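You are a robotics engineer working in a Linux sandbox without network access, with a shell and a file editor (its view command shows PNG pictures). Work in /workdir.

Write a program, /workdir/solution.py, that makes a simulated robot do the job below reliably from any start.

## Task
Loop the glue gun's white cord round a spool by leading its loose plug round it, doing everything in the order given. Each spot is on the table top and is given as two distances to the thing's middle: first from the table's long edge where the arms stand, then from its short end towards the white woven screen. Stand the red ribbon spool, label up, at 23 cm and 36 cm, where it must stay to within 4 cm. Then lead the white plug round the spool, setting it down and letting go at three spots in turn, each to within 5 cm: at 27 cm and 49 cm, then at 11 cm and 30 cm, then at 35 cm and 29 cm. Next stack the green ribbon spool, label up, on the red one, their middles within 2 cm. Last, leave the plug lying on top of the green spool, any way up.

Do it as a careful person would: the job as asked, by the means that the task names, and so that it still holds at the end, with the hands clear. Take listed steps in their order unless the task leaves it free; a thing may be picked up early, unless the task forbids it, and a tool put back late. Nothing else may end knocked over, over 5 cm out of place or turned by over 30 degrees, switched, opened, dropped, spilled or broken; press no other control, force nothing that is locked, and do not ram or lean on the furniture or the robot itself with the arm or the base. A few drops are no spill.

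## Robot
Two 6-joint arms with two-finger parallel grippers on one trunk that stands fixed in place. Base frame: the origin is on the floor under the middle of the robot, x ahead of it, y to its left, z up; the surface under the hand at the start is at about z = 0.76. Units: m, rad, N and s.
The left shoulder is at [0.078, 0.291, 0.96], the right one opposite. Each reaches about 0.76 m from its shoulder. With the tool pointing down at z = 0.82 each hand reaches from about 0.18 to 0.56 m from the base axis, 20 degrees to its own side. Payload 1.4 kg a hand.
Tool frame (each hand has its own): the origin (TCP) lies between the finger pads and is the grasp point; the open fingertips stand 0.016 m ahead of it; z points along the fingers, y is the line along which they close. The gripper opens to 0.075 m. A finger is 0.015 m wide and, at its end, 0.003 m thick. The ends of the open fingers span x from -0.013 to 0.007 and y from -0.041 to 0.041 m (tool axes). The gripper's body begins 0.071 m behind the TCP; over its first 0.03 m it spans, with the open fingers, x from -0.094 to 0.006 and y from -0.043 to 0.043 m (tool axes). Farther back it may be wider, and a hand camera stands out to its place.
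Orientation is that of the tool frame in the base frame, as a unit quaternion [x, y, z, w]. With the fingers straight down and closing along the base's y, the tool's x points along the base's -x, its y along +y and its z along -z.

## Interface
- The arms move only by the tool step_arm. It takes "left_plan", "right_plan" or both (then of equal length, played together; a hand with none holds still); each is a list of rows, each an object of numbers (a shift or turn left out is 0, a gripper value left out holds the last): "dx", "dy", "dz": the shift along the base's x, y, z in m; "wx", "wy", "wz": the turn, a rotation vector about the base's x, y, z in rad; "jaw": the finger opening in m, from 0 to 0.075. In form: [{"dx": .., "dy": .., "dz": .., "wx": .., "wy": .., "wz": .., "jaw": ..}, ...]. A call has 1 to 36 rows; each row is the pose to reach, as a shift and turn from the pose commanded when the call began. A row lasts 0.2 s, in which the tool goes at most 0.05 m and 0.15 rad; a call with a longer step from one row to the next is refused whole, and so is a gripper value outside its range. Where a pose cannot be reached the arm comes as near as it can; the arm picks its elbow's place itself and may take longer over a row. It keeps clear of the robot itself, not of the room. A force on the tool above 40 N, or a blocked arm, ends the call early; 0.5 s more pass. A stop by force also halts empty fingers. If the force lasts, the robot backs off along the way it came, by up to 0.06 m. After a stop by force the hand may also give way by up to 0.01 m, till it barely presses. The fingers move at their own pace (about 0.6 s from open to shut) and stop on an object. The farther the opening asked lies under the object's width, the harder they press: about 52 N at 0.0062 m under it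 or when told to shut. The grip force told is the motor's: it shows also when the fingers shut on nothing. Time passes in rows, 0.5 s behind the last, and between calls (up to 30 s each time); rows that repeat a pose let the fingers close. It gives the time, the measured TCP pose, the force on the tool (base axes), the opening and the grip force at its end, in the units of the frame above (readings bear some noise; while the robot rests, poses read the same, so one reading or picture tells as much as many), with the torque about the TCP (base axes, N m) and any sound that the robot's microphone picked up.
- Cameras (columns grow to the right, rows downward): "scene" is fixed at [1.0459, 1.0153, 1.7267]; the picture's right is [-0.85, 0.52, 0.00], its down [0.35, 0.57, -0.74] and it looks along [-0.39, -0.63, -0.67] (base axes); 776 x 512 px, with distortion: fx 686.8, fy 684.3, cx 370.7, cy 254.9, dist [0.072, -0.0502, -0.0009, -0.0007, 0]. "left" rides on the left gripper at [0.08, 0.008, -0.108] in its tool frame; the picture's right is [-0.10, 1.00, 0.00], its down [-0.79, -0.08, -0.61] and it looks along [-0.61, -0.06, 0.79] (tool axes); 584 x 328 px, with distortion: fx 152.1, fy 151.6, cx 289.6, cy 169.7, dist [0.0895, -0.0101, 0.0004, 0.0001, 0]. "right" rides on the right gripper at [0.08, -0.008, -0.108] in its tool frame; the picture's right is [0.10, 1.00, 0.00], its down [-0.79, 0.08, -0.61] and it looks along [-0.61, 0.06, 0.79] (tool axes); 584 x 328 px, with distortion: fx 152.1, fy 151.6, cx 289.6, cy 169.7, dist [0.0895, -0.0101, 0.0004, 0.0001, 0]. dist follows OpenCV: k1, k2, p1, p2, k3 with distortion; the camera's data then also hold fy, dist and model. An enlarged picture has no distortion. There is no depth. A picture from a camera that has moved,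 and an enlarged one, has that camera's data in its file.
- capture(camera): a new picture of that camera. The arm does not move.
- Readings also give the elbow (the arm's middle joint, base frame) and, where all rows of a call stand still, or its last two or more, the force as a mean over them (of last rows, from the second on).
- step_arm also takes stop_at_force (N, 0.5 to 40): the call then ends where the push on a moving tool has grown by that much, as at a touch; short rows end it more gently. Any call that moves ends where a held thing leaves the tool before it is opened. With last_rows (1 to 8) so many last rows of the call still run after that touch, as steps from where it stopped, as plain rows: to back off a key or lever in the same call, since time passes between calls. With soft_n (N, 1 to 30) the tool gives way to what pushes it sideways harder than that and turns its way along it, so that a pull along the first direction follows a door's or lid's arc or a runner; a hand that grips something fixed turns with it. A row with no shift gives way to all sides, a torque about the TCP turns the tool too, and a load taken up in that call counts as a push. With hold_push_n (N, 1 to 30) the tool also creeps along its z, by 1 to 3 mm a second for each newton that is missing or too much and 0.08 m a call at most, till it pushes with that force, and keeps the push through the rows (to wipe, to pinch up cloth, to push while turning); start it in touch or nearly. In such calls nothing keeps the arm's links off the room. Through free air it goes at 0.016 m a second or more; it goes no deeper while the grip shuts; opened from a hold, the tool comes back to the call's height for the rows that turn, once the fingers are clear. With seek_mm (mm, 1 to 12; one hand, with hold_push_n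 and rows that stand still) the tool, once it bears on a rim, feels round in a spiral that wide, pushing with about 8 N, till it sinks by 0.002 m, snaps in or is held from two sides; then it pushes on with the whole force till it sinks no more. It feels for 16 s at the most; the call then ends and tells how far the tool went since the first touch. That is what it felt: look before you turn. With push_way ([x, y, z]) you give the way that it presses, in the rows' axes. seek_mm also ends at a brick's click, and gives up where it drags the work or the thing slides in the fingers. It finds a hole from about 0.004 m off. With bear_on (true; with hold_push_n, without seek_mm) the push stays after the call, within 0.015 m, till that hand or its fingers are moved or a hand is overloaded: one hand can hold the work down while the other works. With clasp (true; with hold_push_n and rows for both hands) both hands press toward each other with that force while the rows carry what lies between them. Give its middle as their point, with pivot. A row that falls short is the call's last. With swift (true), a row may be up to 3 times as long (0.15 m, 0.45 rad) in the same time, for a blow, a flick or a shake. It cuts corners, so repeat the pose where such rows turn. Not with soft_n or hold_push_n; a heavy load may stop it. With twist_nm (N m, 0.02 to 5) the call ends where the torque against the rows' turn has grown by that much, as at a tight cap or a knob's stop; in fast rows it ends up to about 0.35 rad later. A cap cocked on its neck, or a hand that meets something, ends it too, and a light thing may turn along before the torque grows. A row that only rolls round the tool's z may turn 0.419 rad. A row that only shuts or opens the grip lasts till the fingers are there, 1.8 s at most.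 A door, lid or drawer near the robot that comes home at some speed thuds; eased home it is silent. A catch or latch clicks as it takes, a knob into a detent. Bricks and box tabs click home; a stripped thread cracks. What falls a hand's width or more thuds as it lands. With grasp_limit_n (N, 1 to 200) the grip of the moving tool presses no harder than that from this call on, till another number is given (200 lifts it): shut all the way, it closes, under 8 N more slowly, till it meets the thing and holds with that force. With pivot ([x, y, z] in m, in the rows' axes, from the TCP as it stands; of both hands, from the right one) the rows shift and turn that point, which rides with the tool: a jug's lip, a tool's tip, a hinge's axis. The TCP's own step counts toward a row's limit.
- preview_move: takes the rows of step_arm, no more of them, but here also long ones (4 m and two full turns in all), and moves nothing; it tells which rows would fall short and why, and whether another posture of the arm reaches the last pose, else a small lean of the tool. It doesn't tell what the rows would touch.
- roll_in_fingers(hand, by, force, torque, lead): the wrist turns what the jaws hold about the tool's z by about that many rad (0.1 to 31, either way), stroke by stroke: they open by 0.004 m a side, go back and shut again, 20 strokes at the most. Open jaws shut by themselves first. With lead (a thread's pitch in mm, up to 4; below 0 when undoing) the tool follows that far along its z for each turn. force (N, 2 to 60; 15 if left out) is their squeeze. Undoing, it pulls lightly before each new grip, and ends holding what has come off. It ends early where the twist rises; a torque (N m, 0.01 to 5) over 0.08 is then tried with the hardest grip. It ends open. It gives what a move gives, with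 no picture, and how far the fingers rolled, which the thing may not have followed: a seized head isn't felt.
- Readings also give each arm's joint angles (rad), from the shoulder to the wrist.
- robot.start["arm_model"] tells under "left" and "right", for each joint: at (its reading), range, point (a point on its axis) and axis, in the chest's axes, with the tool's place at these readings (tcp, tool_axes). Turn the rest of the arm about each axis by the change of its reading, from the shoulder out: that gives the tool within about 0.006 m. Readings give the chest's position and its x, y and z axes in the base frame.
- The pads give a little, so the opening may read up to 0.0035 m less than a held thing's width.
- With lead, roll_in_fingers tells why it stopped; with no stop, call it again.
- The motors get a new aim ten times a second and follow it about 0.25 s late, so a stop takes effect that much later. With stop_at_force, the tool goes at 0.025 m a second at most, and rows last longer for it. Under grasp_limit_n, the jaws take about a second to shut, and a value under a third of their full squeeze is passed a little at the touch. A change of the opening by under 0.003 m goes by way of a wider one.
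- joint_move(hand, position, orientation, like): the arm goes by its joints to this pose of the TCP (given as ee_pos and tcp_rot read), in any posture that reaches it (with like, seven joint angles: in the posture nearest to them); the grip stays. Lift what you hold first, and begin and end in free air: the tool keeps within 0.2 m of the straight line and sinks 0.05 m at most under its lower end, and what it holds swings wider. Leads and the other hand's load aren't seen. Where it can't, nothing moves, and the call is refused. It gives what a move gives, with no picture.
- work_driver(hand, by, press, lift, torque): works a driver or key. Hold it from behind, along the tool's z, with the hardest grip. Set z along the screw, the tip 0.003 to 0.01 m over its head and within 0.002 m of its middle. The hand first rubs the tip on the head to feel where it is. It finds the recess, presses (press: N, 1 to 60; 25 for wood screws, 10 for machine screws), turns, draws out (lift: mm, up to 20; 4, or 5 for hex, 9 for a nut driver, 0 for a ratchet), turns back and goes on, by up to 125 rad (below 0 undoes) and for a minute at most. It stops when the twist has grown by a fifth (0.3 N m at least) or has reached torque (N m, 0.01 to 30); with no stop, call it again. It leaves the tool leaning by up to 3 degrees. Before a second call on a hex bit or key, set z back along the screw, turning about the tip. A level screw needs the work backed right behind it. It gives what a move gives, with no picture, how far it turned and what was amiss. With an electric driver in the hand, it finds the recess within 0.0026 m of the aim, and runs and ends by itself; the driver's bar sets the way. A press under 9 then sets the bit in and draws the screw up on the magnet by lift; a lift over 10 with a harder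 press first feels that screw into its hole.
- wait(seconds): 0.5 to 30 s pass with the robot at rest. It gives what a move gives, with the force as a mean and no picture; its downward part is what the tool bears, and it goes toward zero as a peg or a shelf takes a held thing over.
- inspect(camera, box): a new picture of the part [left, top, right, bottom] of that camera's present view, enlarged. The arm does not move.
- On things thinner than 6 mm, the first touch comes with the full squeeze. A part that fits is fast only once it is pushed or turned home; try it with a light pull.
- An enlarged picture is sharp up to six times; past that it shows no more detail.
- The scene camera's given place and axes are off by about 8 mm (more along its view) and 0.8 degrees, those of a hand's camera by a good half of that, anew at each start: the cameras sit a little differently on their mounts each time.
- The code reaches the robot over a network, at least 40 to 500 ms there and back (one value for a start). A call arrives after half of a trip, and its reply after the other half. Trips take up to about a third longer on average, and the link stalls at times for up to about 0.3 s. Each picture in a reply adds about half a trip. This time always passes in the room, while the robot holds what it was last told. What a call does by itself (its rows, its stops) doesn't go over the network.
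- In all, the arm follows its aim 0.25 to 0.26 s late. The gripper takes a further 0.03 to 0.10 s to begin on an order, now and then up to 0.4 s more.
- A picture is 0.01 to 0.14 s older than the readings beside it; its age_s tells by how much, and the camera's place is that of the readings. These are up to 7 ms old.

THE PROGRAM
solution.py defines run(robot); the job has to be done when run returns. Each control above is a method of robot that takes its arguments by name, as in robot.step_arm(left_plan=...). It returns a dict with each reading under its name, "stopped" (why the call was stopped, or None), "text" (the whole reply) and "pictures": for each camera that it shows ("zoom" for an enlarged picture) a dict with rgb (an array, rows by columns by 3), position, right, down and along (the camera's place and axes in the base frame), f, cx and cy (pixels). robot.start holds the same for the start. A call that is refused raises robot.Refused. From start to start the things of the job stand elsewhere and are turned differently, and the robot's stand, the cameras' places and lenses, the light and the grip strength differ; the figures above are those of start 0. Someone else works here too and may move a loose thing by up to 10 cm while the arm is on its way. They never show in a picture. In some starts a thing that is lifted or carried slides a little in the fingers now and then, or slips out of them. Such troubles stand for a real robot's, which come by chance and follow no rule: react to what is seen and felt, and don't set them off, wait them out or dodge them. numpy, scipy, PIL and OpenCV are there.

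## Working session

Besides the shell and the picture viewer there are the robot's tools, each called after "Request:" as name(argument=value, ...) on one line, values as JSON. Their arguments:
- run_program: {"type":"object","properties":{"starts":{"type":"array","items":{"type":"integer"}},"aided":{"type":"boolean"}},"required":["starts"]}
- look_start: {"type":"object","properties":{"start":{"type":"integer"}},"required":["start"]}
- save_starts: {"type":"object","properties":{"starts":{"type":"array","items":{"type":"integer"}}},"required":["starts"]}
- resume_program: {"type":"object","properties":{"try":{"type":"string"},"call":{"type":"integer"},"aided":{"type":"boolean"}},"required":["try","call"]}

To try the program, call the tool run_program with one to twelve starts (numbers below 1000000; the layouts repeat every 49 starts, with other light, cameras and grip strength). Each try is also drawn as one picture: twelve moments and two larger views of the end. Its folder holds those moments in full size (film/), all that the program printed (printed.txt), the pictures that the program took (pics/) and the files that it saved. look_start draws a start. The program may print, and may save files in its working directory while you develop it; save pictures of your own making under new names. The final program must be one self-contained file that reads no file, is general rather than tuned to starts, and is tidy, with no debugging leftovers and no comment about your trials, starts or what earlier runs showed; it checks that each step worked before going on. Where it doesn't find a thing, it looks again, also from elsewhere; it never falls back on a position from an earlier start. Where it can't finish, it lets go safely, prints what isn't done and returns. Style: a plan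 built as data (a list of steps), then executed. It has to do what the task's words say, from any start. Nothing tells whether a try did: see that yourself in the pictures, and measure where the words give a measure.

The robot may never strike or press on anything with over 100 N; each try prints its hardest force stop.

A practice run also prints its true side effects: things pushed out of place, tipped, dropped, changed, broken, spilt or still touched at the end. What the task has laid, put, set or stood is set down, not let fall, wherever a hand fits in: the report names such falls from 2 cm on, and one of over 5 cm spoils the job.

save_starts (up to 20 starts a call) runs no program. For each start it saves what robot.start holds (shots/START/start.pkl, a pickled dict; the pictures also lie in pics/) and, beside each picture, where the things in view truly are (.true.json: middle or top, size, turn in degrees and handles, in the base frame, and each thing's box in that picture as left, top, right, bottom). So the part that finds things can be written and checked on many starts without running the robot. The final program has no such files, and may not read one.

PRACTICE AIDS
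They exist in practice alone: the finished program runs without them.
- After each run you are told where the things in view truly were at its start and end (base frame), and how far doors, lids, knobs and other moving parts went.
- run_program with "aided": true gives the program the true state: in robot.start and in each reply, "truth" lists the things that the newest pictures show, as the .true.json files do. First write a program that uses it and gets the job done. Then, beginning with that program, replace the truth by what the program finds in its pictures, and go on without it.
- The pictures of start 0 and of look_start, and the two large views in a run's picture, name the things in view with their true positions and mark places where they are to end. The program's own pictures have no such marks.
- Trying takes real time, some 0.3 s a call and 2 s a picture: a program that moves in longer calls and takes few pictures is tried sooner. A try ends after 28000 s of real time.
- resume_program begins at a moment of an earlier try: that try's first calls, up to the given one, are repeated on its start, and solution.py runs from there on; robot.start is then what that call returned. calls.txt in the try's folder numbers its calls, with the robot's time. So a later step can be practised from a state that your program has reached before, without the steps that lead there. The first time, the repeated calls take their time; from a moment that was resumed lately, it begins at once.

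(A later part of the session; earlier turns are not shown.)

Request:
run_program(starts=[800017,800066,800115,800164,800003,800015], aided=true)

```text
start 800017: the program ran to its end; ended at 676 s after 415 calls; force stops 0; side effects: none; picture: runs/042_start800017/film.png
truly, at the start (base frame, m): ribbon spool middle [0.513, -0.094, 0.777], turned 46.0 degrees; craft table far end top [0.55, 0.23, 0.76], turned 0.0 degrees; glue gun plug middle [0.675, -0.026, 0.78], turned -41.0 degrees; craft table top [0.66, -0.5, 0.76], turned 0.0 degrees; ribbon spool middle [0.292, -0.176, 0.777], turned -105.0 degrees; candle holder middle [0.318, -0.506, 0.822], turned 0.0 degrees; round glass plate middle [0.32, -0.51, 0.762], turned 0.0 degrees; small wooden block middle [0.45, -0.41, 0.765], turned 0.0 degrees; small wooden block middle [0.33, -0.33, 0.765], turned 0.0 degrees; small wooden block middle [0.25, -0.33, 0.765], turned 0.0 degrees; small wooden block middle [0.41, -0.33, 0.765], turned 0.0 degrees; square base board middle [0.545, -0.47, 0.766], turned 0.0 degrees; paint brush middle [0.562, -0.6, 0.767], turned -17.0 degrees; stir stick middle [0.538, -0.678, 0.761], turned 14.0 degrees; wooden slat middle [0.337, -0.82, 0.773], turned 90.0 degrees; wooden slat middle [0.286, -0.82, 0.773], turned 90.0 degrees
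truly, at the end (base frame, m): ribbon spool middle [0.421, 0.107, 0.777], turned 66.0 degrees; craft table far end top [0.55, 0.23, 0.76], turned 0.0 degrees; glue gun plug middle [0.43, 0.1, 0.846], turned -22.0 degrees; craft table top [0.66, -0.5, 0.76], turned 0.0 degrees; ribbon spool middle [0.426, 0.104, 0.811], turned -74.0 degrees; candle holder middle [0.318, -0.506, 0.822], turned 0.0 degrees; round glass plate middle [0.32, -0.51, 0.762], turned 0.0 degrees; small wooden block middle [0.25, -0.33, 0.765], turned 0.0 degrees; small wooden block middle [0.33, -0.33, 0.765], turned 0.0 degrees; small wooden block middle [0.41, -0.33, 0.765], turned 0.0 degrees; small wooden block middle [0.45, -0.41, 0.765], turned 0.0 degrees; square base board middle [0.545, -0.47, 0.766], turned 0.0 degrees; wooden plaque middle [0.55, -0.33, 0.767], turned 0.0 degrees; wooden slat middle [0.237, -0.82, 0.773], turned 90.0 degrees; wooden slat middle [0.286, -0.82, 0.773], turned 90.0 degrees; craft adhesive tube middle [0.52, -0.23, 0.771], turned 90.0 degrees
truly, parts that move: glue gun trigger turns from 0 (shut) to 20 (open) degrees: -0 at the start, -0 to -0 on the way, -0 at the end; loaded glue stick slides from 0 (shut) to 134 (open) mm: 0 at the start, 0 to 0 on the way, 0 at the end; glue gun stand turns from 0 (shut) to 120 (open) degrees: -0 at the start, -0 to -0 on the way, -0 at the end; glue gun switch slides from 0 (shut) to 9 (open) mm: 9 at the start, 9 to 9 on the way, 9 at the end

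start 800066: the program ran to its end; ended at 650 s after 400 calls; force stops 0; side effects: none; picture: runs/042_start800066/film.png
truly, at the start (base frame, m): ribbon spool middle [0.513, -0.094, 0.777], turned 46.0 degrees; craft table far end top [0.55, 0.23, 0.76], turned 0.0 degrees; glue gun plug middle [0.675, -0.026, 0.78], turned -41.0 degrees; craft table top [0.66, -0.5, 0.76], turned 0.0 degrees; ribbon spool middle [0.292, -0.176, 0.777], turned -105.0 degrees; candle holder middle [0.318, -0.506, 0.822], turned 0.0 degrees; round glass plate middle [0.32, -0.51, 0.762], turned 0.0 degrees; small wooden block middle [0.45, -0.41, 0.765], turned 0.0 degrees; small wooden block middle [0.33, -0.33, 0.765], turned 0.0 degrees; small wooden block middle [0.25, -0.33, 0.765], turned 0.0 degrees; small wooden block middle [0.41, -0.33, 0.765], turned 0.0 degrees; square base board middle [0.545, -0.47, 0.766], turned 0.0 degrees; paint brush middle [0.562, -0.6, 0.767], turned -17.0 degrees; stir stick middle [0.538, -0.678, 0.761], turned 14.0 degrees; wooden slat middle [0.337, -0.82, 0.773], turned 90.0 degrees; wooden slat middle [0.286, -0.82, 0.773], turned 90.0 degrees
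truly, at the end (base frame, m): ribbon spool middle [0.424, 0.111, 0.777], turned 66.0 degrees; craft table far end top [0.55, 0.23, 0.76], turned 0.0 degrees; glue gun plug middle [0.441, 0.113, 0.842], turned -50.0 degrees; craft table top [0.66, -0.5, 0.76], turned 0.0 degrees; ribbon spool middle [0.429, 0.109, 0.811], turned -74.0 degrees; candle holder middle [0.318, -0.506, 0.822], turned 0.0 degrees; round glass plate middle [0.32, -0.51, 0.762], turned 0.0 degrees; small wooden block middle [0.25, -0.33, 0.765], turned 0.0 degrees; small wooden block middle [0.33, -0.33, 0.765], turned 0.0 degrees; small wooden block middle [0.41, -0.33, 0.765], turned 0.0 degrees; small wooden block middle [0.45, -0.41, 0.765], turned 0.0 degrees; square base board middle [0.545, -0.47, 0.766], turned 0.0 degrees; wooden plaque middle [0.55, -0.33, 0.767], turned 0.0 degrees; wooden slat middle [0.237, -0.82, 0.773], turned 90.0 degrees; wooden slat middle [0.286, -0.82, 0.773], turned 90.0 degrees; craft adhesive tube middle [0.52, -0.23, 0.771], turned 90.0 degrees
truly, parts that move: glue gun stand turns from 0 (shut) to 120 (open) degrees: -0 at the start, -0 to -0 on the way, -0 at the end; glue gun trigger turns from 0 (shut) to 20 (open) degrees: -0 at the start, -0 to -0 on the way, -0 at the end; loaded glue stick slides from 0 (shut) to 134 (open) mm: 0 at the start, 0 to 0 on the way, 0 at the end; glue gun switch slides from 0 (shut) to 9 (open) mm: 9 at the start, 9 to 9 on the way, 9 at the end

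start 800115: the program ran to its end; ended at 939 s after 532 calls; force stops 0; side effects: none; picture: runs/042_start800115/film.png
truly, at the start (base frame, m): ribbon spool middle [0.513, -0.094, 0.777], turned 46.0 degrees; craft table far end top [0.55, 0.23, 0.76], turned 0.0 degrees; glue gun plug middle [0.675, -0.026, 0.78], turned -41.0 degrees; craft table top [0.66, -0.5, 0.76], turned 0.0 degrees; ribbon spool middle [0.292, -0.176, 0.777], turned -105.0 degrees; small wooden block middle [0.33, -0.33, 0.765], turned 0.0 degrees; small wooden block middle [0.41, -0.33, 0.765], turned 0.0 degrees; small wooden block middle [0.25, -0.33, 0.765], turned 0.0 degrees; craft adhesive tube middle [0.52, -0.23, 0.771], turned 90.0 degrees; adhesive tube cap middle [0.582, -0.23, 0.779], turned 90.0 degrees; small wooden block middle [0.45, -0.41, 0.765], turned 0.0 degrees; wooden plaque middle [0.55, -0.33, 0.767], turned 0.0 degrees; candle holder middle [0.318, -0.506, 0.822], turned 0.0 degrees; round glass plate middle [0.32, -0.51, 0.762], turned 0.0 degrees; square base board middle [0.545, -0.47, 0.766], turned 0.0 degrees; wooden slat middle [0.723, -0.13, 0.773], turned 90.0 degrees
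truly, at the end (base frame, m): ribbon spool middle [0.43, 0.092, 0.777], turned 58.0 degrees; craft table far end top [0.55, 0.23, 0.76], turned 0.0 degrees; glue gun plug middle [0.448, 0.075, 0.846], turned 1.0 degrees; craft table top [0.66, -0.5, 0.76], turned 0.0 degrees; ribbon spool middle [0.433, 0.085, 0.811], turned -71.0 degrees; candle holder middle [0.318, -0.506, 0.822], turned 0.0 degrees; round glass plate middle [0.32, -0.51, 0.762], turned 0.0 degrees; small wooden block middle [0.25, -0.33, 0.765], turned 0.0 degrees; small wooden block middle [0.33, -0.33, 0.765], turned 0.0 degrees; small wooden block middle [0.41, -0.33, 0.765], turned 0.0 degrees; small wooden block middle [0.45, -0.41, 0.765], turned 0.0 degrees; square base board middle [0.545, -0.47, 0.766], turned 0.0 degrees; wooden plaque middle [0.55, -0.33, 0.767], turned 0.0 degrees; wooden slat middle [0.237, -0.82, 0.773], turned 90.0 degrees; wooden slat middle [0.286, -0.82, 0.773], turned 90.0 degrees; craft adhesive tube middle [0.52, -0.23, 0.771], turned 90.0 degrees
truly, parts that move: glue gun trigger turns from 0 (shut) to 20 (open) degrees: -0 at the start, -0 to -0 on the way, -0 at the end; loaded glue stick slides from 0 (shut) to 134 (open) mm: 0 at the start, 0 to 0 on the way, 0 at the end; glue gun stand turns from 0 (shut) to 120 (open) degrees: -0 at the start, -0 to -0 on the way, -0 at the end

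start 800164: the program ran to its end; ended at 605 s after 363 calls; force stops 0; side effects: none; picture: runs/042_start800164/film.png
truly, at the start (base frame, m): ribbon spool middle [0.513, -0.094, 0.777], turned 46.0 degrees; craft table far end top [0.55, 0.23, 0.76], turned 0.0 degrees; glue gun plug middle [0.675, -0.026, 0.78], turned -41.0 degrees; craft table top [0.66, -0.5, 0.76], turned 0.0 degrees; ribbon spool middle [0.292, -0.176, 0.777], turned -105.0 degrees; candle holder middle [0.318, -0.506, 0.822], turned 0.0 degrees; round glass plate middle [0.32, -0.51, 0.762], turned 0.0 degrees; small wooden block middle [0.45, -0.41, 0.765], turned 0.0 degrees; small wooden block middle [0.33, -0.33, 0.765], turned 0.0 degrees; small wooden block middle [0.25, -0.33, 0.765], turned 0.0 degrees; small wooden block middle [0.41, -0.33, 0.765], turned 0.0 degrees; square base board middle [0.545, -0.47, 0.766], turned 0.0 degrees; paint brush middle [0.562, -0.6, 0.767], turned -17.0 degrees; stir stick middle [0.538, -0.678, 0.761], turned 14.0 degrees; wooden slat middle [0.337, -0.82, 0.773], turned 90.0 degrees; wooden slat middle [0.286, -0.82, 0.773], turned 90.0 degrees
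truly, at the end (base frame, m): ribbon spool middle [0.423, 0.107, 0.777], turned 68.0 degrees; craft table far end top [0.55, 0.23, 0.76], turned 0.0 degrees; glue gun plug middle [0.449, 0.102, 0.843], turned -40.0 degrees; craft table top [0.66, -0.5, 0.76], turned 0.0 degrees; ribbon spool middle [0.428, 0.103, 0.811], turned -72.0 degrees; candle holder middle [0.318, -0.506, 0.822], turned 0.0 degrees; round glass plate middle [0.32, -0.51, 0.762], turned 0.0 degrees; small wooden block middle [0.25, -0.33, 0.765], turned 0.0 degrees; small wooden block middle [0.33, -0.33, 0.765], turned 0.0 degrees; small wooden block middle [0.41, -0.33, 0.765], turned 0.0 degrees; small wooden block middle [0.45, -0.41, 0.765], turned 0.0 degrees; square base board middle [0.545, -0.47, 0.766], turned 0.0 degrees; wooden plaque middle [0.55, -0.33, 0.767], turned 0.0 degrees; wooden slat middle [0.237, -0.82, 0.773], turned 90.0 degrees; wooden slat middle [0.286, -0.82, 0.773], turned 90.0 degrees; craft adhesive tube middle [0.52, -0.23, 0.771], turned 90.0 degrees
truly, parts that move: loaded glue stick slides from 0 (shut) to 134 (open) mm: 0 at the start, 0 to 0 on the way, 0 at the end; glue gun stand turns from 0 (shut) to 120 (open) degrees: -0 at the start, -0 to -0 on the way, -0 at the end; glue gun trigger turns from 0 (shut) to 20 (open) degrees: -0 at the start, -0 to -0 on the way, -0 at the end

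start 800003: the program ran to its end; ended at 674 s after 390 calls; force stops 0; side effects: none; picture: runs/042_start800003/film.png
truly, at the start (base frame, m): ribbon spool middle [0.468, -0.078, 0.777], turned -56.0 degrees; craft table far end top [0.55, 0.23, 0.76], turned 0.0 degrees; glue gun plug middle [0.562, -0.021, 0.78], turned -151.0 degrees; craft table top [0.66, -0.5, 0.76], turned 0.0 degrees; ribbon spool middle [0.31, -0.137, 0.777], turned 158.0 degrees; small wooden block middle [0.33, -0.33, 0.765], turned 0.0 degrees; small wooden block middle [0.25, -0.33, 0.765], turned 0.0 degrees; small wooden block middle [0.41, -0.33, 0.765], turned 0.0 degrees; craft adhesive tube middle [0.52, -0.23, 0.771], turned 90.0 degrees; adhesive tube cap middle [0.582, -0.23, 0.779], turned 90.0 degrees; wooden plaque middle [0.55, -0.33, 0.767], turned 0.0 degrees; small wooden block middle [0.45, -0.41, 0.765], turned 0.0 degrees; candle holder middle [0.318, -0.506, 0.822], turned 0.0 degrees; round glass plate middle [0.32, -0.51, 0.762], turned 0.0 degrees
truly, at the end (base frame, m): ribbon spool middle [0.438, 0.075, 0.777], turned -41.0 degrees; craft table far end top [0.55, 0.23, 0.76], turned 0.0 degrees; glue gun plug middle [0.433, 0.077, 0.845], turned -156.0 degrees; craft table top [0.66, -0.5, 0.76], turned 0.0 degrees; ribbon spool middle [0.437, 0.074, 0.811], turned -140.0 degrees; candle holder middle [0.318, -0.506, 0.822], turned 0.0 degrees; small wooden block middle [0.25, -0.33, 0.765], turned 0.0 degrees; round glass plate middle [0.32, -0.51, 0.762], turned 0.0 degrees; small wooden block middle [0.33, -0.33, 0.765], turned 0.0 degrees; small wooden block middle [0.41, -0.33, 0.765], turned 0.0 degrees; small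 wooden block middle [0.45, -0.41, 0.765], turned 0.0 degrees; square base board middle [0.545, -0.47, 0.766], turned 0.0 degrees; wooden plaque middle [0.55, -0.33, 0.767], turned 0.0 degrees; craft adhesive tube middle [0.52, -0.23, 0.771], turned 90.0 degrees; wooden slat middle [0.237, -0.82, 0.773], turned 90.0 degrees; wooden slat middle [0.286, -0.82, 0.773], turned 90.0 degrees
truly, parts that move: front screen wing turns from 0 (shut) to 80 (open) degrees: 0 at the start, 0 to 0 on the way, 0 at the end; glue gun stand turns from 0 (shut) to 120 (open) degrees: -0 at the start, -0 to -0 on the way, -0 at the end; glue gun trigger turns from 0 (shut) to 20 (open) degrees: -0 at the start, -0 to -0 on the way, -0 at the end; loaded glue stick slides from 0 (shut) to 134 (open) mm: 0 at the start, 0 to 0 on the way, 0 at the end; glue gun switch slides from 0 (shut) to 9 (open) mm: 9 at the start, 9 to 9 on the way, 9 at the end

start 800015: the program ran to its end; ended at 46 s after 37 calls; force stops 0; side effects: none; picture: runs/042_start800015/film.png
truly, at the start (base frame, m): ribbon spool middle [0.594, -0.035, 0.777], turned 90.0 degrees; craft table far end top [0.6, 0.28, 0.76], turned 0.0 degrees; glue gun plug middle [0.682, 0.038, 0.78], turned -57.0 degrees; craft table top [0.71, -0.45, 0.76], turned 0.0 degrees; ribbon spool middle [0.333, -0.103, 0.777], turned -96.0 degrees; small wooden block middle [0.3, -0.28, 0.765], turned 0.0 degrees; small wooden block middle [0.38, -0.28, 0.765], turned 0.0 degrees; small wooden block middle [0.46, -0.28, 0.765], turned 0.0 degrees; craft adhesive tube middle [0.57, -0.18, 0.771], turned 90.0 degrees; small wooden block middle [0.5, -0.36, 0.765], turned 0.0 degrees; candle holder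 middle [0.368, -0.456, 0.822], turned 0.0 degrees; adhesive tube cap middle [0.632, -0.18, 0.779], turned 90.0 degrees; wooden plaque middle [0.6, -0.28, 0.767], turned 0.0 degrees; round glass plate middle [0.37, -0.46, 0.762], turned 0.0 degrees
truly, at the end (base frame, m): ribbon spool middle [0.594, -0.035, 0.777], turned 90.0 degrees; craft table far end top [0.6, 0.28, 0.76], turned 0.0 degrees; glue gun plug middle [0.682, 0.038, 0.78], turned -57.0 degrees; craft table top [0.71, -0.45, 0.76], turned 0.0 degrees; ribbon spool middle [0.333, -0.103, 0.777], turned -96.0 degrees; metal disc middle [0.793, 0.464, 0.762], turned 0.0 degrees; candle holder middle [0.368, -0.456, 0.822], turned 0.0 degrees; crumpled wipe middle [0.881, 0.422, 0.768], its own corners [[0.843, 0.353, 0.767], [0.916, 0.349, 0.77], [0.922, 0.498, 0.765], [0.844, 0.499, 0.775]], 78% lying open; round glass plate middle [0.37, -0.46, 0.762], turned 0.0 degrees; small wooden block middle [0.3, -0.28, 0.765], turned 0.0 degrees; small wooden block middle [0.38, -0.28, 0.765], turned 0.0 degrees; hot glue gun middle [0.871, 0.131, 0.792], turned 74.0 degrees; glue gun trigger middle [0.873, 0.136, 0.812], turned to -0.0 degrees (shut 0.0, open 20.0); small wooden block middle [0.46, -0.28, 0.765], turned 0.0 degrees; small wooden block middle [0.5, -0.36, 0.765], turned 0.0 degrees; wooden slat middle [0.287, -0.77, 0.773], turned 90.0 degrees
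truly, parts that move: glue gun trigger turns from 0 (shut) to 20 (open) degrees: -0 at the start, -0 to -0 on the way, -0 at the end
CRASH
```

```bash
cd /workdir && tail -40 runs/042_start800015/log.txt; python3 dev/lay5.py '042*'
```

```text
origin [0.48 0.14 0.76]
STEP check how the hand cameras sit call 0
shifts right [[-5.6178  0.7424  1.911 ]
 [-5.3037  0.8902  2.6154]
 [-5.8334  0.7388  1.7852]]
shifts left [[ 5.2033  0.4323 -5.9827]
 [ 4.7386  0.5426 -5.661 ]
 [ 5.0428  0.7884 -5.4596]]
STEP measure the table call 22
corner [0.249  0.4955 0.76  ] -1.0786
goal error [-0.8 -0.9  0. ]
STEP find the spools and the plug call 33
CRASH Traceback (most recent call last):
  File "solution.py", line 1523, in run
    _O[1]=tag; note('STEP',name,'call',robot.n); step(j,**details)
                                                 ~~~~^^^^^^^^^^^^^
  File "solution.py", line 1217, in find_things
    self.search_spool("green")
    ~~~~~~~~~~~~~~~~~^^^^^^^^^
  File "solution.py", line 970, in search_spool
    if self.see_spool(hand, colour, wide=True) is not None:
       ~~~~~~~~~~~~~~^^^^^^^^^^^^^^^^^^^^^^^^^
  File "solution.py", line 981, in see_spool
    note_spool(self, hand, colour, top)
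    ~~~~~~~~~~^^^^^^^^^^^^^^^^^^^^^^^^^
  File "solution.py", line 1503, in note_spool
    note('   spool',colour,hand.name[0],m,'%.2f'%measure_spool.best,'err',*([min((m-t for t in T),key=np.linalg.norm).round(1)] if T and top is not None else []),'i',len(_DATA)-1,'call',j.link.robot.n)
                                                 ^^^^^^^^^^^^^^^^^^
AttributeError: 'function' object has no attribute 'best'

29 042_800003 y -99 p/r -30/  47 t 56 op38 held [-1.4 -0.2] -> -37/  -0 t 36 dy  33 rest [-0.2 -0.4] 8.5 
43 042_800017 y  72 p/r -19/ -50 t 44 op50 held [-0.9  0.0] -> -40/ -21 t 42 dy  -4 rest [-0.2 -0.3] 8.6 
43 042_800066 y  26 p/r -25/ -37 t 30 op29 held [ 0.0  0.0] -> -53/  -3 t 50 dy  14 rest [ 1.3 -0.1] 8.2 
43 042_800115 y  72 p/r -20/ -49 t 50 op50 held [-1.1  0.1] -> -78/-103 t 90 dy   9 rest [ 2.1 -1.6] 8.6 !
43 042_800164 y  26 p/r -22/ -24 t 36 op29 held [ 0.4 -0.2] -> -55/ -10 t 58 dy  24 rest [ 1.8 -1.4] 8.3 
```

```bash
cd /workdir && sed -n '/STEP lay/,$p' runs/042_start800115/log.txt | cut -c1-170; grep -n "best" src/b_view.py
```

```text
STEP lay the plug on the green spool call 325
  plan left 0.5103 [-29. -17.  -0.  -0.]
  plan right 3.6396 [-57.  -6.  23.  -0.]
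   spool green l [-0.2  0.3  7.7] 1.38 err [-0.3 -0.2  0.9] i 75 call 328
   TRACK 0.42 [13.3  7.8  2.9] 8/-16/-46 el40 | [11.9  6.6  1.9] 33.0 53 i 76 call 331
  down 0.001 -0.0197 r 0.5278 [12.7  3.4  3.3  1.9  3.8  1.6  0.4  0.3  0.4]
   TRACK 0.20 [12.4  8.   3.1] 6/-20/-46 el22 | [11.9  6.6  1.9] 33.0 53 i 77 call 343
  opening 0.0496 [-0.0045 -0.0003 -0.0041] level 0.0077
   INHAND grip [ 0.  -1.3  0.8] 38.0 53 0.0496 i 78
   WAY 0 l [12.4  7.3 19.9] off [ 0.  -0.  -0.1] 1 0.0496
   WAY 1 l [13.2  7.1 19.3] off [ 0.  -0.  -0.1] 1 0.0496
   WAY 2 l [-7.4  3.2 21.8] off [-0.2  0.3  0.4] 1 0.0496
   WAY 3 l [-1.4  0.5 13.3] off [ 0.3 -0.  -0.1] 0 0.0496
   WAY 4 l [-1.   0.2 12.7] off [-0.1  0.3 -0.5] 1 0.0496
   INHAND over [ 0.1 -1.   0.5] 72.0 50 0.0496 i 79
  down -0.0116 -0.0114 r 0.4233 [9.3 4.3 3.8 4.2 4.4 3.7 3.7 0.7 0.4]
   HELD [-0.9  0.1  9.3] 0.05
end.h plug [-0.2 -0.6  8.8] 72.0 50 [-0.2  0.7  1.7] [0.2 0.4 5.1] call 364 t 610.0
   spool green l [ 0.8 -0.   7.3] 1.05 err [0.4 0.  0.5] i 81 call 370
   spool green l [-0.3  0.7  8.4] 1.07 err [-0.7  0.7  1.6] i 82 call 373
   FOOT [0.2 0.  0. ] [-0.   0.5  3.4] [ 0.4 -0.   6.8] i 83
   FIND 0.29 [2.9 0.5 3.6] -140/-68/142 el76 | [2.4 1.9 8.6] 81.0 90 i 84 call 377
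   FIND 0.18 [2.8 2.  8. ] -3/-76/-82 el77 | [2.4 1.9 8.6] 81.0 90 i 84 call 377
     heights -11.0 -23.0 -19.0 miss 0.0053 [0.1756 0.3246]
   PLUG none i 85
   PLUG 0.25 [ 2.2  2.6 10.3] -25/-78/-103 el49 | [2.4 1.9 8.6] 81.0 90 i 85 call 380
   spool green l [ 0.5 -0.2  7.4] 1.05 err [ 0.1 -0.2  0.6] i 86 call 381
  on top? [0.0167 0.0278 0.0291] 0.8443 True 0.0095
  plan left 0.1316 [-17.  -0.  -0.  -0.]
  plan right 3.947 [-57.   6.  -0.  77.]
   TRACK 0.29 [3.  3.  9.2] -12/-77/-93 el51 | [2.4 1.9 8.6] 81.0 90 i 88 call 385
   TRACK 0.35 [2.9 3.3 9. ] -7/-76/-88 el47 | [2.4 1.9 8.6] 81.0 90 i 89 call 387
  opening 0.0224 [ 0.0003  0.0016 -0.0011] level 0.0843
   INHAND grip [-0.1 -1.3  1.9] 77.0 85 0.0224 i 90
   WAY 0 l [ 1.6  2.8 13.6] off [ 0.2 -0.2  0.9] 1 0.0224
   WAY 1 l [10.9  7.7 14.6] off [ 0.1  0.  -0.1] 1 0.0222
   WAY 2 l [10.4  7.7  6.3] off [ 0.5 -0.  -1.8] 0 0.0222
   INHAND over [-0.1 -1.9  1.6] 77.0 88 0.0222 i 91
  down 0.0181 -0.0454 r 0.5081 [21.7 37.   1.1  1.8  0.7]
   HELD [10.4  6.9  5.3] 0.022
end.h plug [10.5  4.9  3.8] 77.0 89 [-0.1  0.3  1.7] [-0.  -0.2  5.1] call 402 t 683.8
   FIND -0.18 [4.1 5.8 2.1] 175/45/-3 el61 | [10.9  4.6 10.5] 10.0 59 i 93 call 408
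   FIND -0.12 [2.9 1.3 2.2] 173/-27/-104 el52 | [10.9  4.6 10.6] 10.0 59 i 94 call 410
   FIND 0.02 [ 1.7 -1.3  2.7] 171/-22/76 el50 | [ 7.9  4.1 10.6] 8.0 64 i 95 call 412
   FIND 0.27 [ 8.5  4.2 11.3] 16/-56/7 el48 | [ 7.9  4.1 10.6] 8.0 64 i 95 call 412
   TEXT heard: thu heard: thud
   PLUG none i 96
   FIND 0.44 [12.1  0.3  3. ] 79/-45/-6 el50 | [11.6 -0.3  1.6] 84.0 41 i 97 call 418
     heights 7.0 -0.0 2.0 miss 0.0009 [0.4515 0.4641]
   PLUG 0.46 [12.3  0.6  3. ] 79/-45/-6 el62 | [11.6 -0.3  1.6] 84.0 41 i 98 call 421
  miss [-0.0107  0.0709 -0.    ]
  plan left 0.2868 [-23.  -0.   6.  -0.]
  plan right 3.0322 [57. 11. 11. -9.]
   TRACK 0.51 [12.2  1.4  2.4] 79/-42/-7 el80 | [11.6 -0.3  1.6] 84.0 41 i 99 call 424
  down -0.0033 -0.0196 r 0.5383 [13.   3.9  2.4  2.7  5.1  3.4  1.5  0.3  0.5  0.4]
   TRACK 0.49 [11.3  0.9  3.4] 78/-49/-6 el75 | [11.6 -0.3  1.6] 84.0 41 i 100 call 438
  opening 0.0295 [-0.0031 -0.0012 -0.0026] level -0.0007
   INHAND grip [ 0.4 -0.3  1.4] 83.0 41 0.0295 i 101
   WAY 0 l [11.3  0.7  6.1] off [ 0.   0.1 -0.3] 1 0.0295
   WAY 1 l [10.8 10.2  4.2] off [0.  0.2 0.8] 1 0.0295
   WAY 2 l [10.9  8.9  4.4] off [ 0.2 -0.3  0.5] 1 0.0295
   INHAND over [ 0.8 -0.4  1.2] 84.0 42 0.0295 i 102
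  down -0.0091 -0.0135 r 0.5033 [12.  -5.4  1.2  0.9  1.7  0.8  3.9  4.8  3.6  3.5  0.4  0.3]
   HELD [11.2  8.4  2.3] 0.029
end.h plug [11.5  7.1  1.7] 84.0 42 [-0.1  0.3  1.7] [-0.  -0.2  5.1] call 463 t 796.8
   FIND 0.48 [12.2  7.4  1.9] 68/-48/-12 el65 | [11.4  7.2  1.6] 76.0 41 i 104 call 469
     heights 11.0 -10.0 -7.0 miss 0.0007 [0.4605 0.5409]
   PLUG 0.50 [12.2  8.3  2.9] 72/-43/-7 el63 | [11.4  7.2  1.6] 76.0 41 i 105 call 472
  miss [-0.0098 -0.0065 -0.    ]
  plan left 0.7 [ 0. -0. -6. -0.]
  plan right 2.4932 [-57.  -0.  -0.  -0.]
   spool green l [0.  0.2 7. ] 1.27 err [0.  0.4 0.2] i 106 call 475
   TRACK 0.47 [12.4  9.3  1.9] 76/-35/-3 el61 | [11.4  7.2  1.6] 76.0 41 i 107 call 478
  down -0.0008 -0.0182 r 0.5111 [12.2  7.2  5.3  2.5  3.9  0.4  0.6  0.3]
   TRACK 0.45 [11.5  9.2  2.3] 78/-38/-3 el50 | [11.4  7.2  1.6] 76.0 41 i 108 call 489
  opening 0.0295 [-0.0018  0.0005 -0.0025] level 0.0005
   INHAND grip [ 1.5 -0.2  0.7] 72.0 41 0.0295 i 109
   WAY 0 l [ 8.7  9.3 19.4] off [ 2.6 -0.5 -0.1] 11 0.0295
   WAY 1 l [ 8.4  9.3 18. ] off [ 3.3 -0.8  0.7] 9 0.0295
   WAY 2 l [-7.1  3.  21.3] off [-0.3  0.   0.4] 0 0.0295
   WAY 3 l [-1.2  0.1 12.8] off [ 0.2 -0.1 -0.1] 0 0.0295
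   WAY 4 l [-0.8 -0.2 12.3] off [-0.2  0.1 -0.6] 1 0.0295
   INHAND over [ 1.  -0.6  0.7] 72.0 40 0.0295 i 110
  down -0.0086 -0.0113 r 0.4267 [8.9 4.8 4.2 3.8 4.  3.4 1.7 0.4]
   HELD [-0.8 -0.3  9.1] 0.029
end.h plug [-0.5 -1.4  8.4] 72.0 40 [-0.1  0.3  1.7] [-0.  -0.3  5.1] call 510 t 879.2
   spool green l [ 0.6 -0.6  7.4] 0.81 err [ 0.3 -0.1  0.6] i 112 call 516
   spool green l [-0.3 -0.1  8.3] 0.86 err [-0.6  0.4  1.5] i 113 call 519
   FOOT [0.2 0.2 0. ] [-0.   0.2  3.4] [ 0.3 -0.5  6.8] i 114
   FIND 0.27 [ 2.1 -3.2  4.1] 110/-43/32 el69 | [ 1.8 -1.5  8.6] 91.0 48 i 115 call 523
   FIND 0.53 [ 2.1 -1.8  9. ] 111/-49/35 el68 | [ 1.8 -1.5  8.6] 91.0 48 i 115 call 523
     heights 3.0 -14.0 -8.0 miss 0.0018 [0.5352 0.4684]
   PLUG none i 116
   PLUG 0.50 [ 2.1 -1.  10.5] 107/-47/29 el61 | [ 1.8 -1.5  8.6] 91.0 48 i 116 call 526
   spool green l [ 0.9 -0.2  6.9] 0.85 err [0.6 0.3 0.1] i 117 call 527
  on top? [ 0.0122 -0.0081  0.0358] 0.8433 True 0.2654
end plug [ 1.8 -1.5  8.6] 91.0 48 [-0.   0.2  1.7] [ 0.3 -0.5  5.1] call 532 t 935.5
RESULT done
37:        """The place on the line of sight through a point that best suits a guess (doubt by axis) and the point's depth."""
73:    best = (0.0, None, None)
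79:        if votes.max() > best[0]:
80:            best = (votes.max(), normal, bins[votes.argmax()] + 0.001)
81:    support, normal, offset = best
135:    best = np.unravel_index(score.argmax(), score.shape)
136:    return points[best] if score[best] > 0.1 else None
166:    best, top = 0.56, None
176:        if score.max() > best:
178:            best, top = score.max(), view.position + (middle - view.position) / scale
179:    measure_spool.best = best  # DEV
200:    best = np.unravel_index(score.argmax(), score.shape)
201:    return points[best] if score[best] > 0.25 else None
221:        best = np.unravel_index(score.argmax(), score.shape)
222:        tips.append(points[n:-n, n:-n][best])
223:        strengths.append(score[best])
```

View /workdir/runs/042_start800115/film.png

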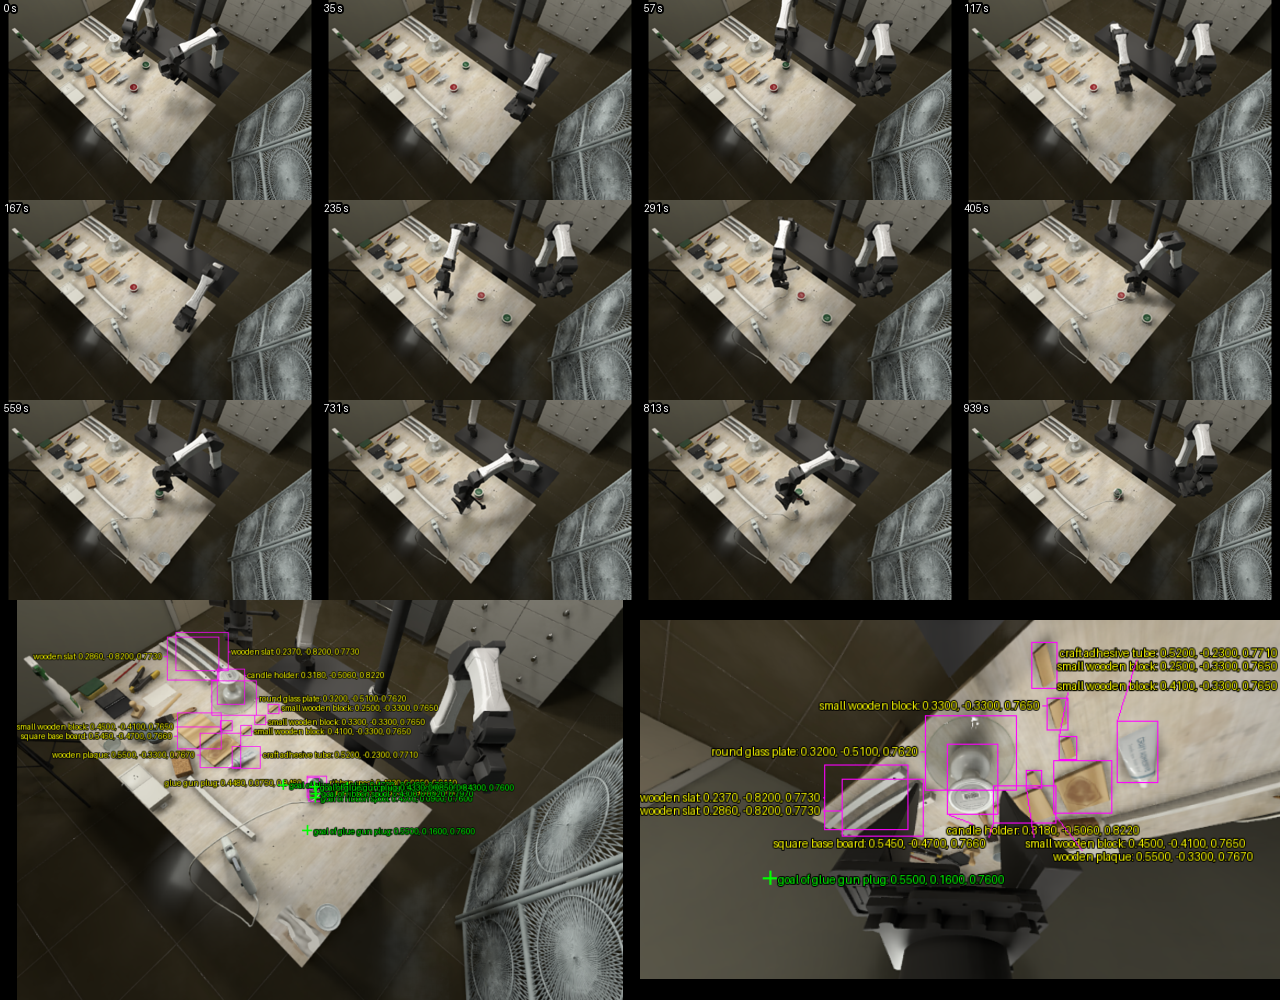

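```bash
cd /workdir && cat dev/ps.py; ls runs/042_start800115/pics | awk -F_ '$1>=376 && $1<=420' | grep png
```

```text
"""ps.py 040_800017 425,450,... -> sheet of the saved pictures"""
import sys,glob; sys.path.insert(0,'/workdir/dev')
from PIL import Image, ImageDraw
r=sys.argv[1]; ks=[int(k) for k in sys.argv[2].split(',')]
n=int(sys.argv[3]) if len(sys.argv)>3 else 4
w=1400//n; h=int(w*0.58)
S=Image.new('RGB',(w*n,h*((len(ks)+n-1)//n)))
for i,k in enumerate(ks):
    f=glob.glob('/workdir/runs/'+r.replace('_','_start')+f'/pics/{k:03d}_*.png')[0]
    im=Image.open(f).convert('RGB'); im.thumbnail((w,h)); ImageDraw.Draw(im).text((3,3),str(k),fill=(255,255,0))
    S.paste(im,(i%n*w,i//n*h))
S.save('/workdir/dev/a.png')
385_zoom.png
389_zoom.png
397_zoom.png
407_zoom.png
414_zoom.png
417_zoom.png
418_zoom.png
```

```bash
cd /workdir && cat dev/pk.py | head -40; ls runs/042_start800115/pics | grep png | tail -40 | tr '\n' ' '; sed -n '395,425p' runs/042_start800115/calls.txt | cut -c1-200
```

```text
"""pk.py 021_46:2,3 021_12:5,6 -> sheet of recorded pictures"""
import sys; sys.path.insert(0,'/workdir/dev')
from sheet import *
ims=[];L=[]
for a in sys.argv[1:]:
    r,k=a.split(':'); D=data('/workdir/runs/'+r.replace('_','_start'))
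    for i in map(int,k.split(',')): ims.append(D[i]['pic']['rgb']); L.append(f'{r} {i}')
n=min(len(ims),3 if len(ims)<7 else 4); sheet(ims,w=1400//max(n,3),cols=n,labels=L,aspect=0.58)
407_zoom.png 414_zoom.png 417_zoom.png 418_zoom.png 421_zoom.png 424_zoom.png 425_zoom.png 427_zoom.png 430_zoom.png 432_zoom.png 435_zoom.png 441_zoom.png 447_zoom.png 454_zoom.png 456_zoom.png 458_zoom.png 461_zoom.png 465_zoom.png 468_zoom.png 471_zoom.png 485_zoom.png 492_zoom.png 498_zoom.png 511_zoom.png 518_zoom.png 521_zoom.png 524_zoom.png 527_zoom.png 538_zoom.png 544_zoom.png 551_zoom.png 560_zoom.png 566_zoom.png 569_zoom.png 570_zoom.png 574_zoom.png 577_zoom.png 578_zoom.png 579_zoom.png 583_zoom.png 395 676.9 s step_arm
396 677.2 s inspect
397 678.7 s step_arm
398 679.8 s step_arm
399 680.9 s step_arm
400 682.0 s step_arm
401 683.8 s step_arm
402 684.0 s inspect
403 690.2 s step_arm
404 691.3 s step_arm
405 693.6 s step_arm
406 696.6 s step_arm
407 697.9 s step_arm
408 698.1 s inspect
409 702.6 s step_arm
410 702.7 s inspect
411 707.9 s step_arm
412 708.0 s inspect
413 718.8 s step_arm
414 719.9 s step_arm
415 720.0 s inspect
416 731.4 s step_arm
417 732.5 s step_arm
418 732.6 s inspect
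419 740.8 s step_arm
420 741.9 s step_arm
421 742.1 s inspect
422 751.5 s step_arm
423 752.8 s step_arm
424 752.9 s inspect
425 754.9 s step_arm
```

```bash
cd /workdir/dev && python3 pk.py 042_800115:85,89,90,91,92,93,94,95
```

```text
(no output)
```

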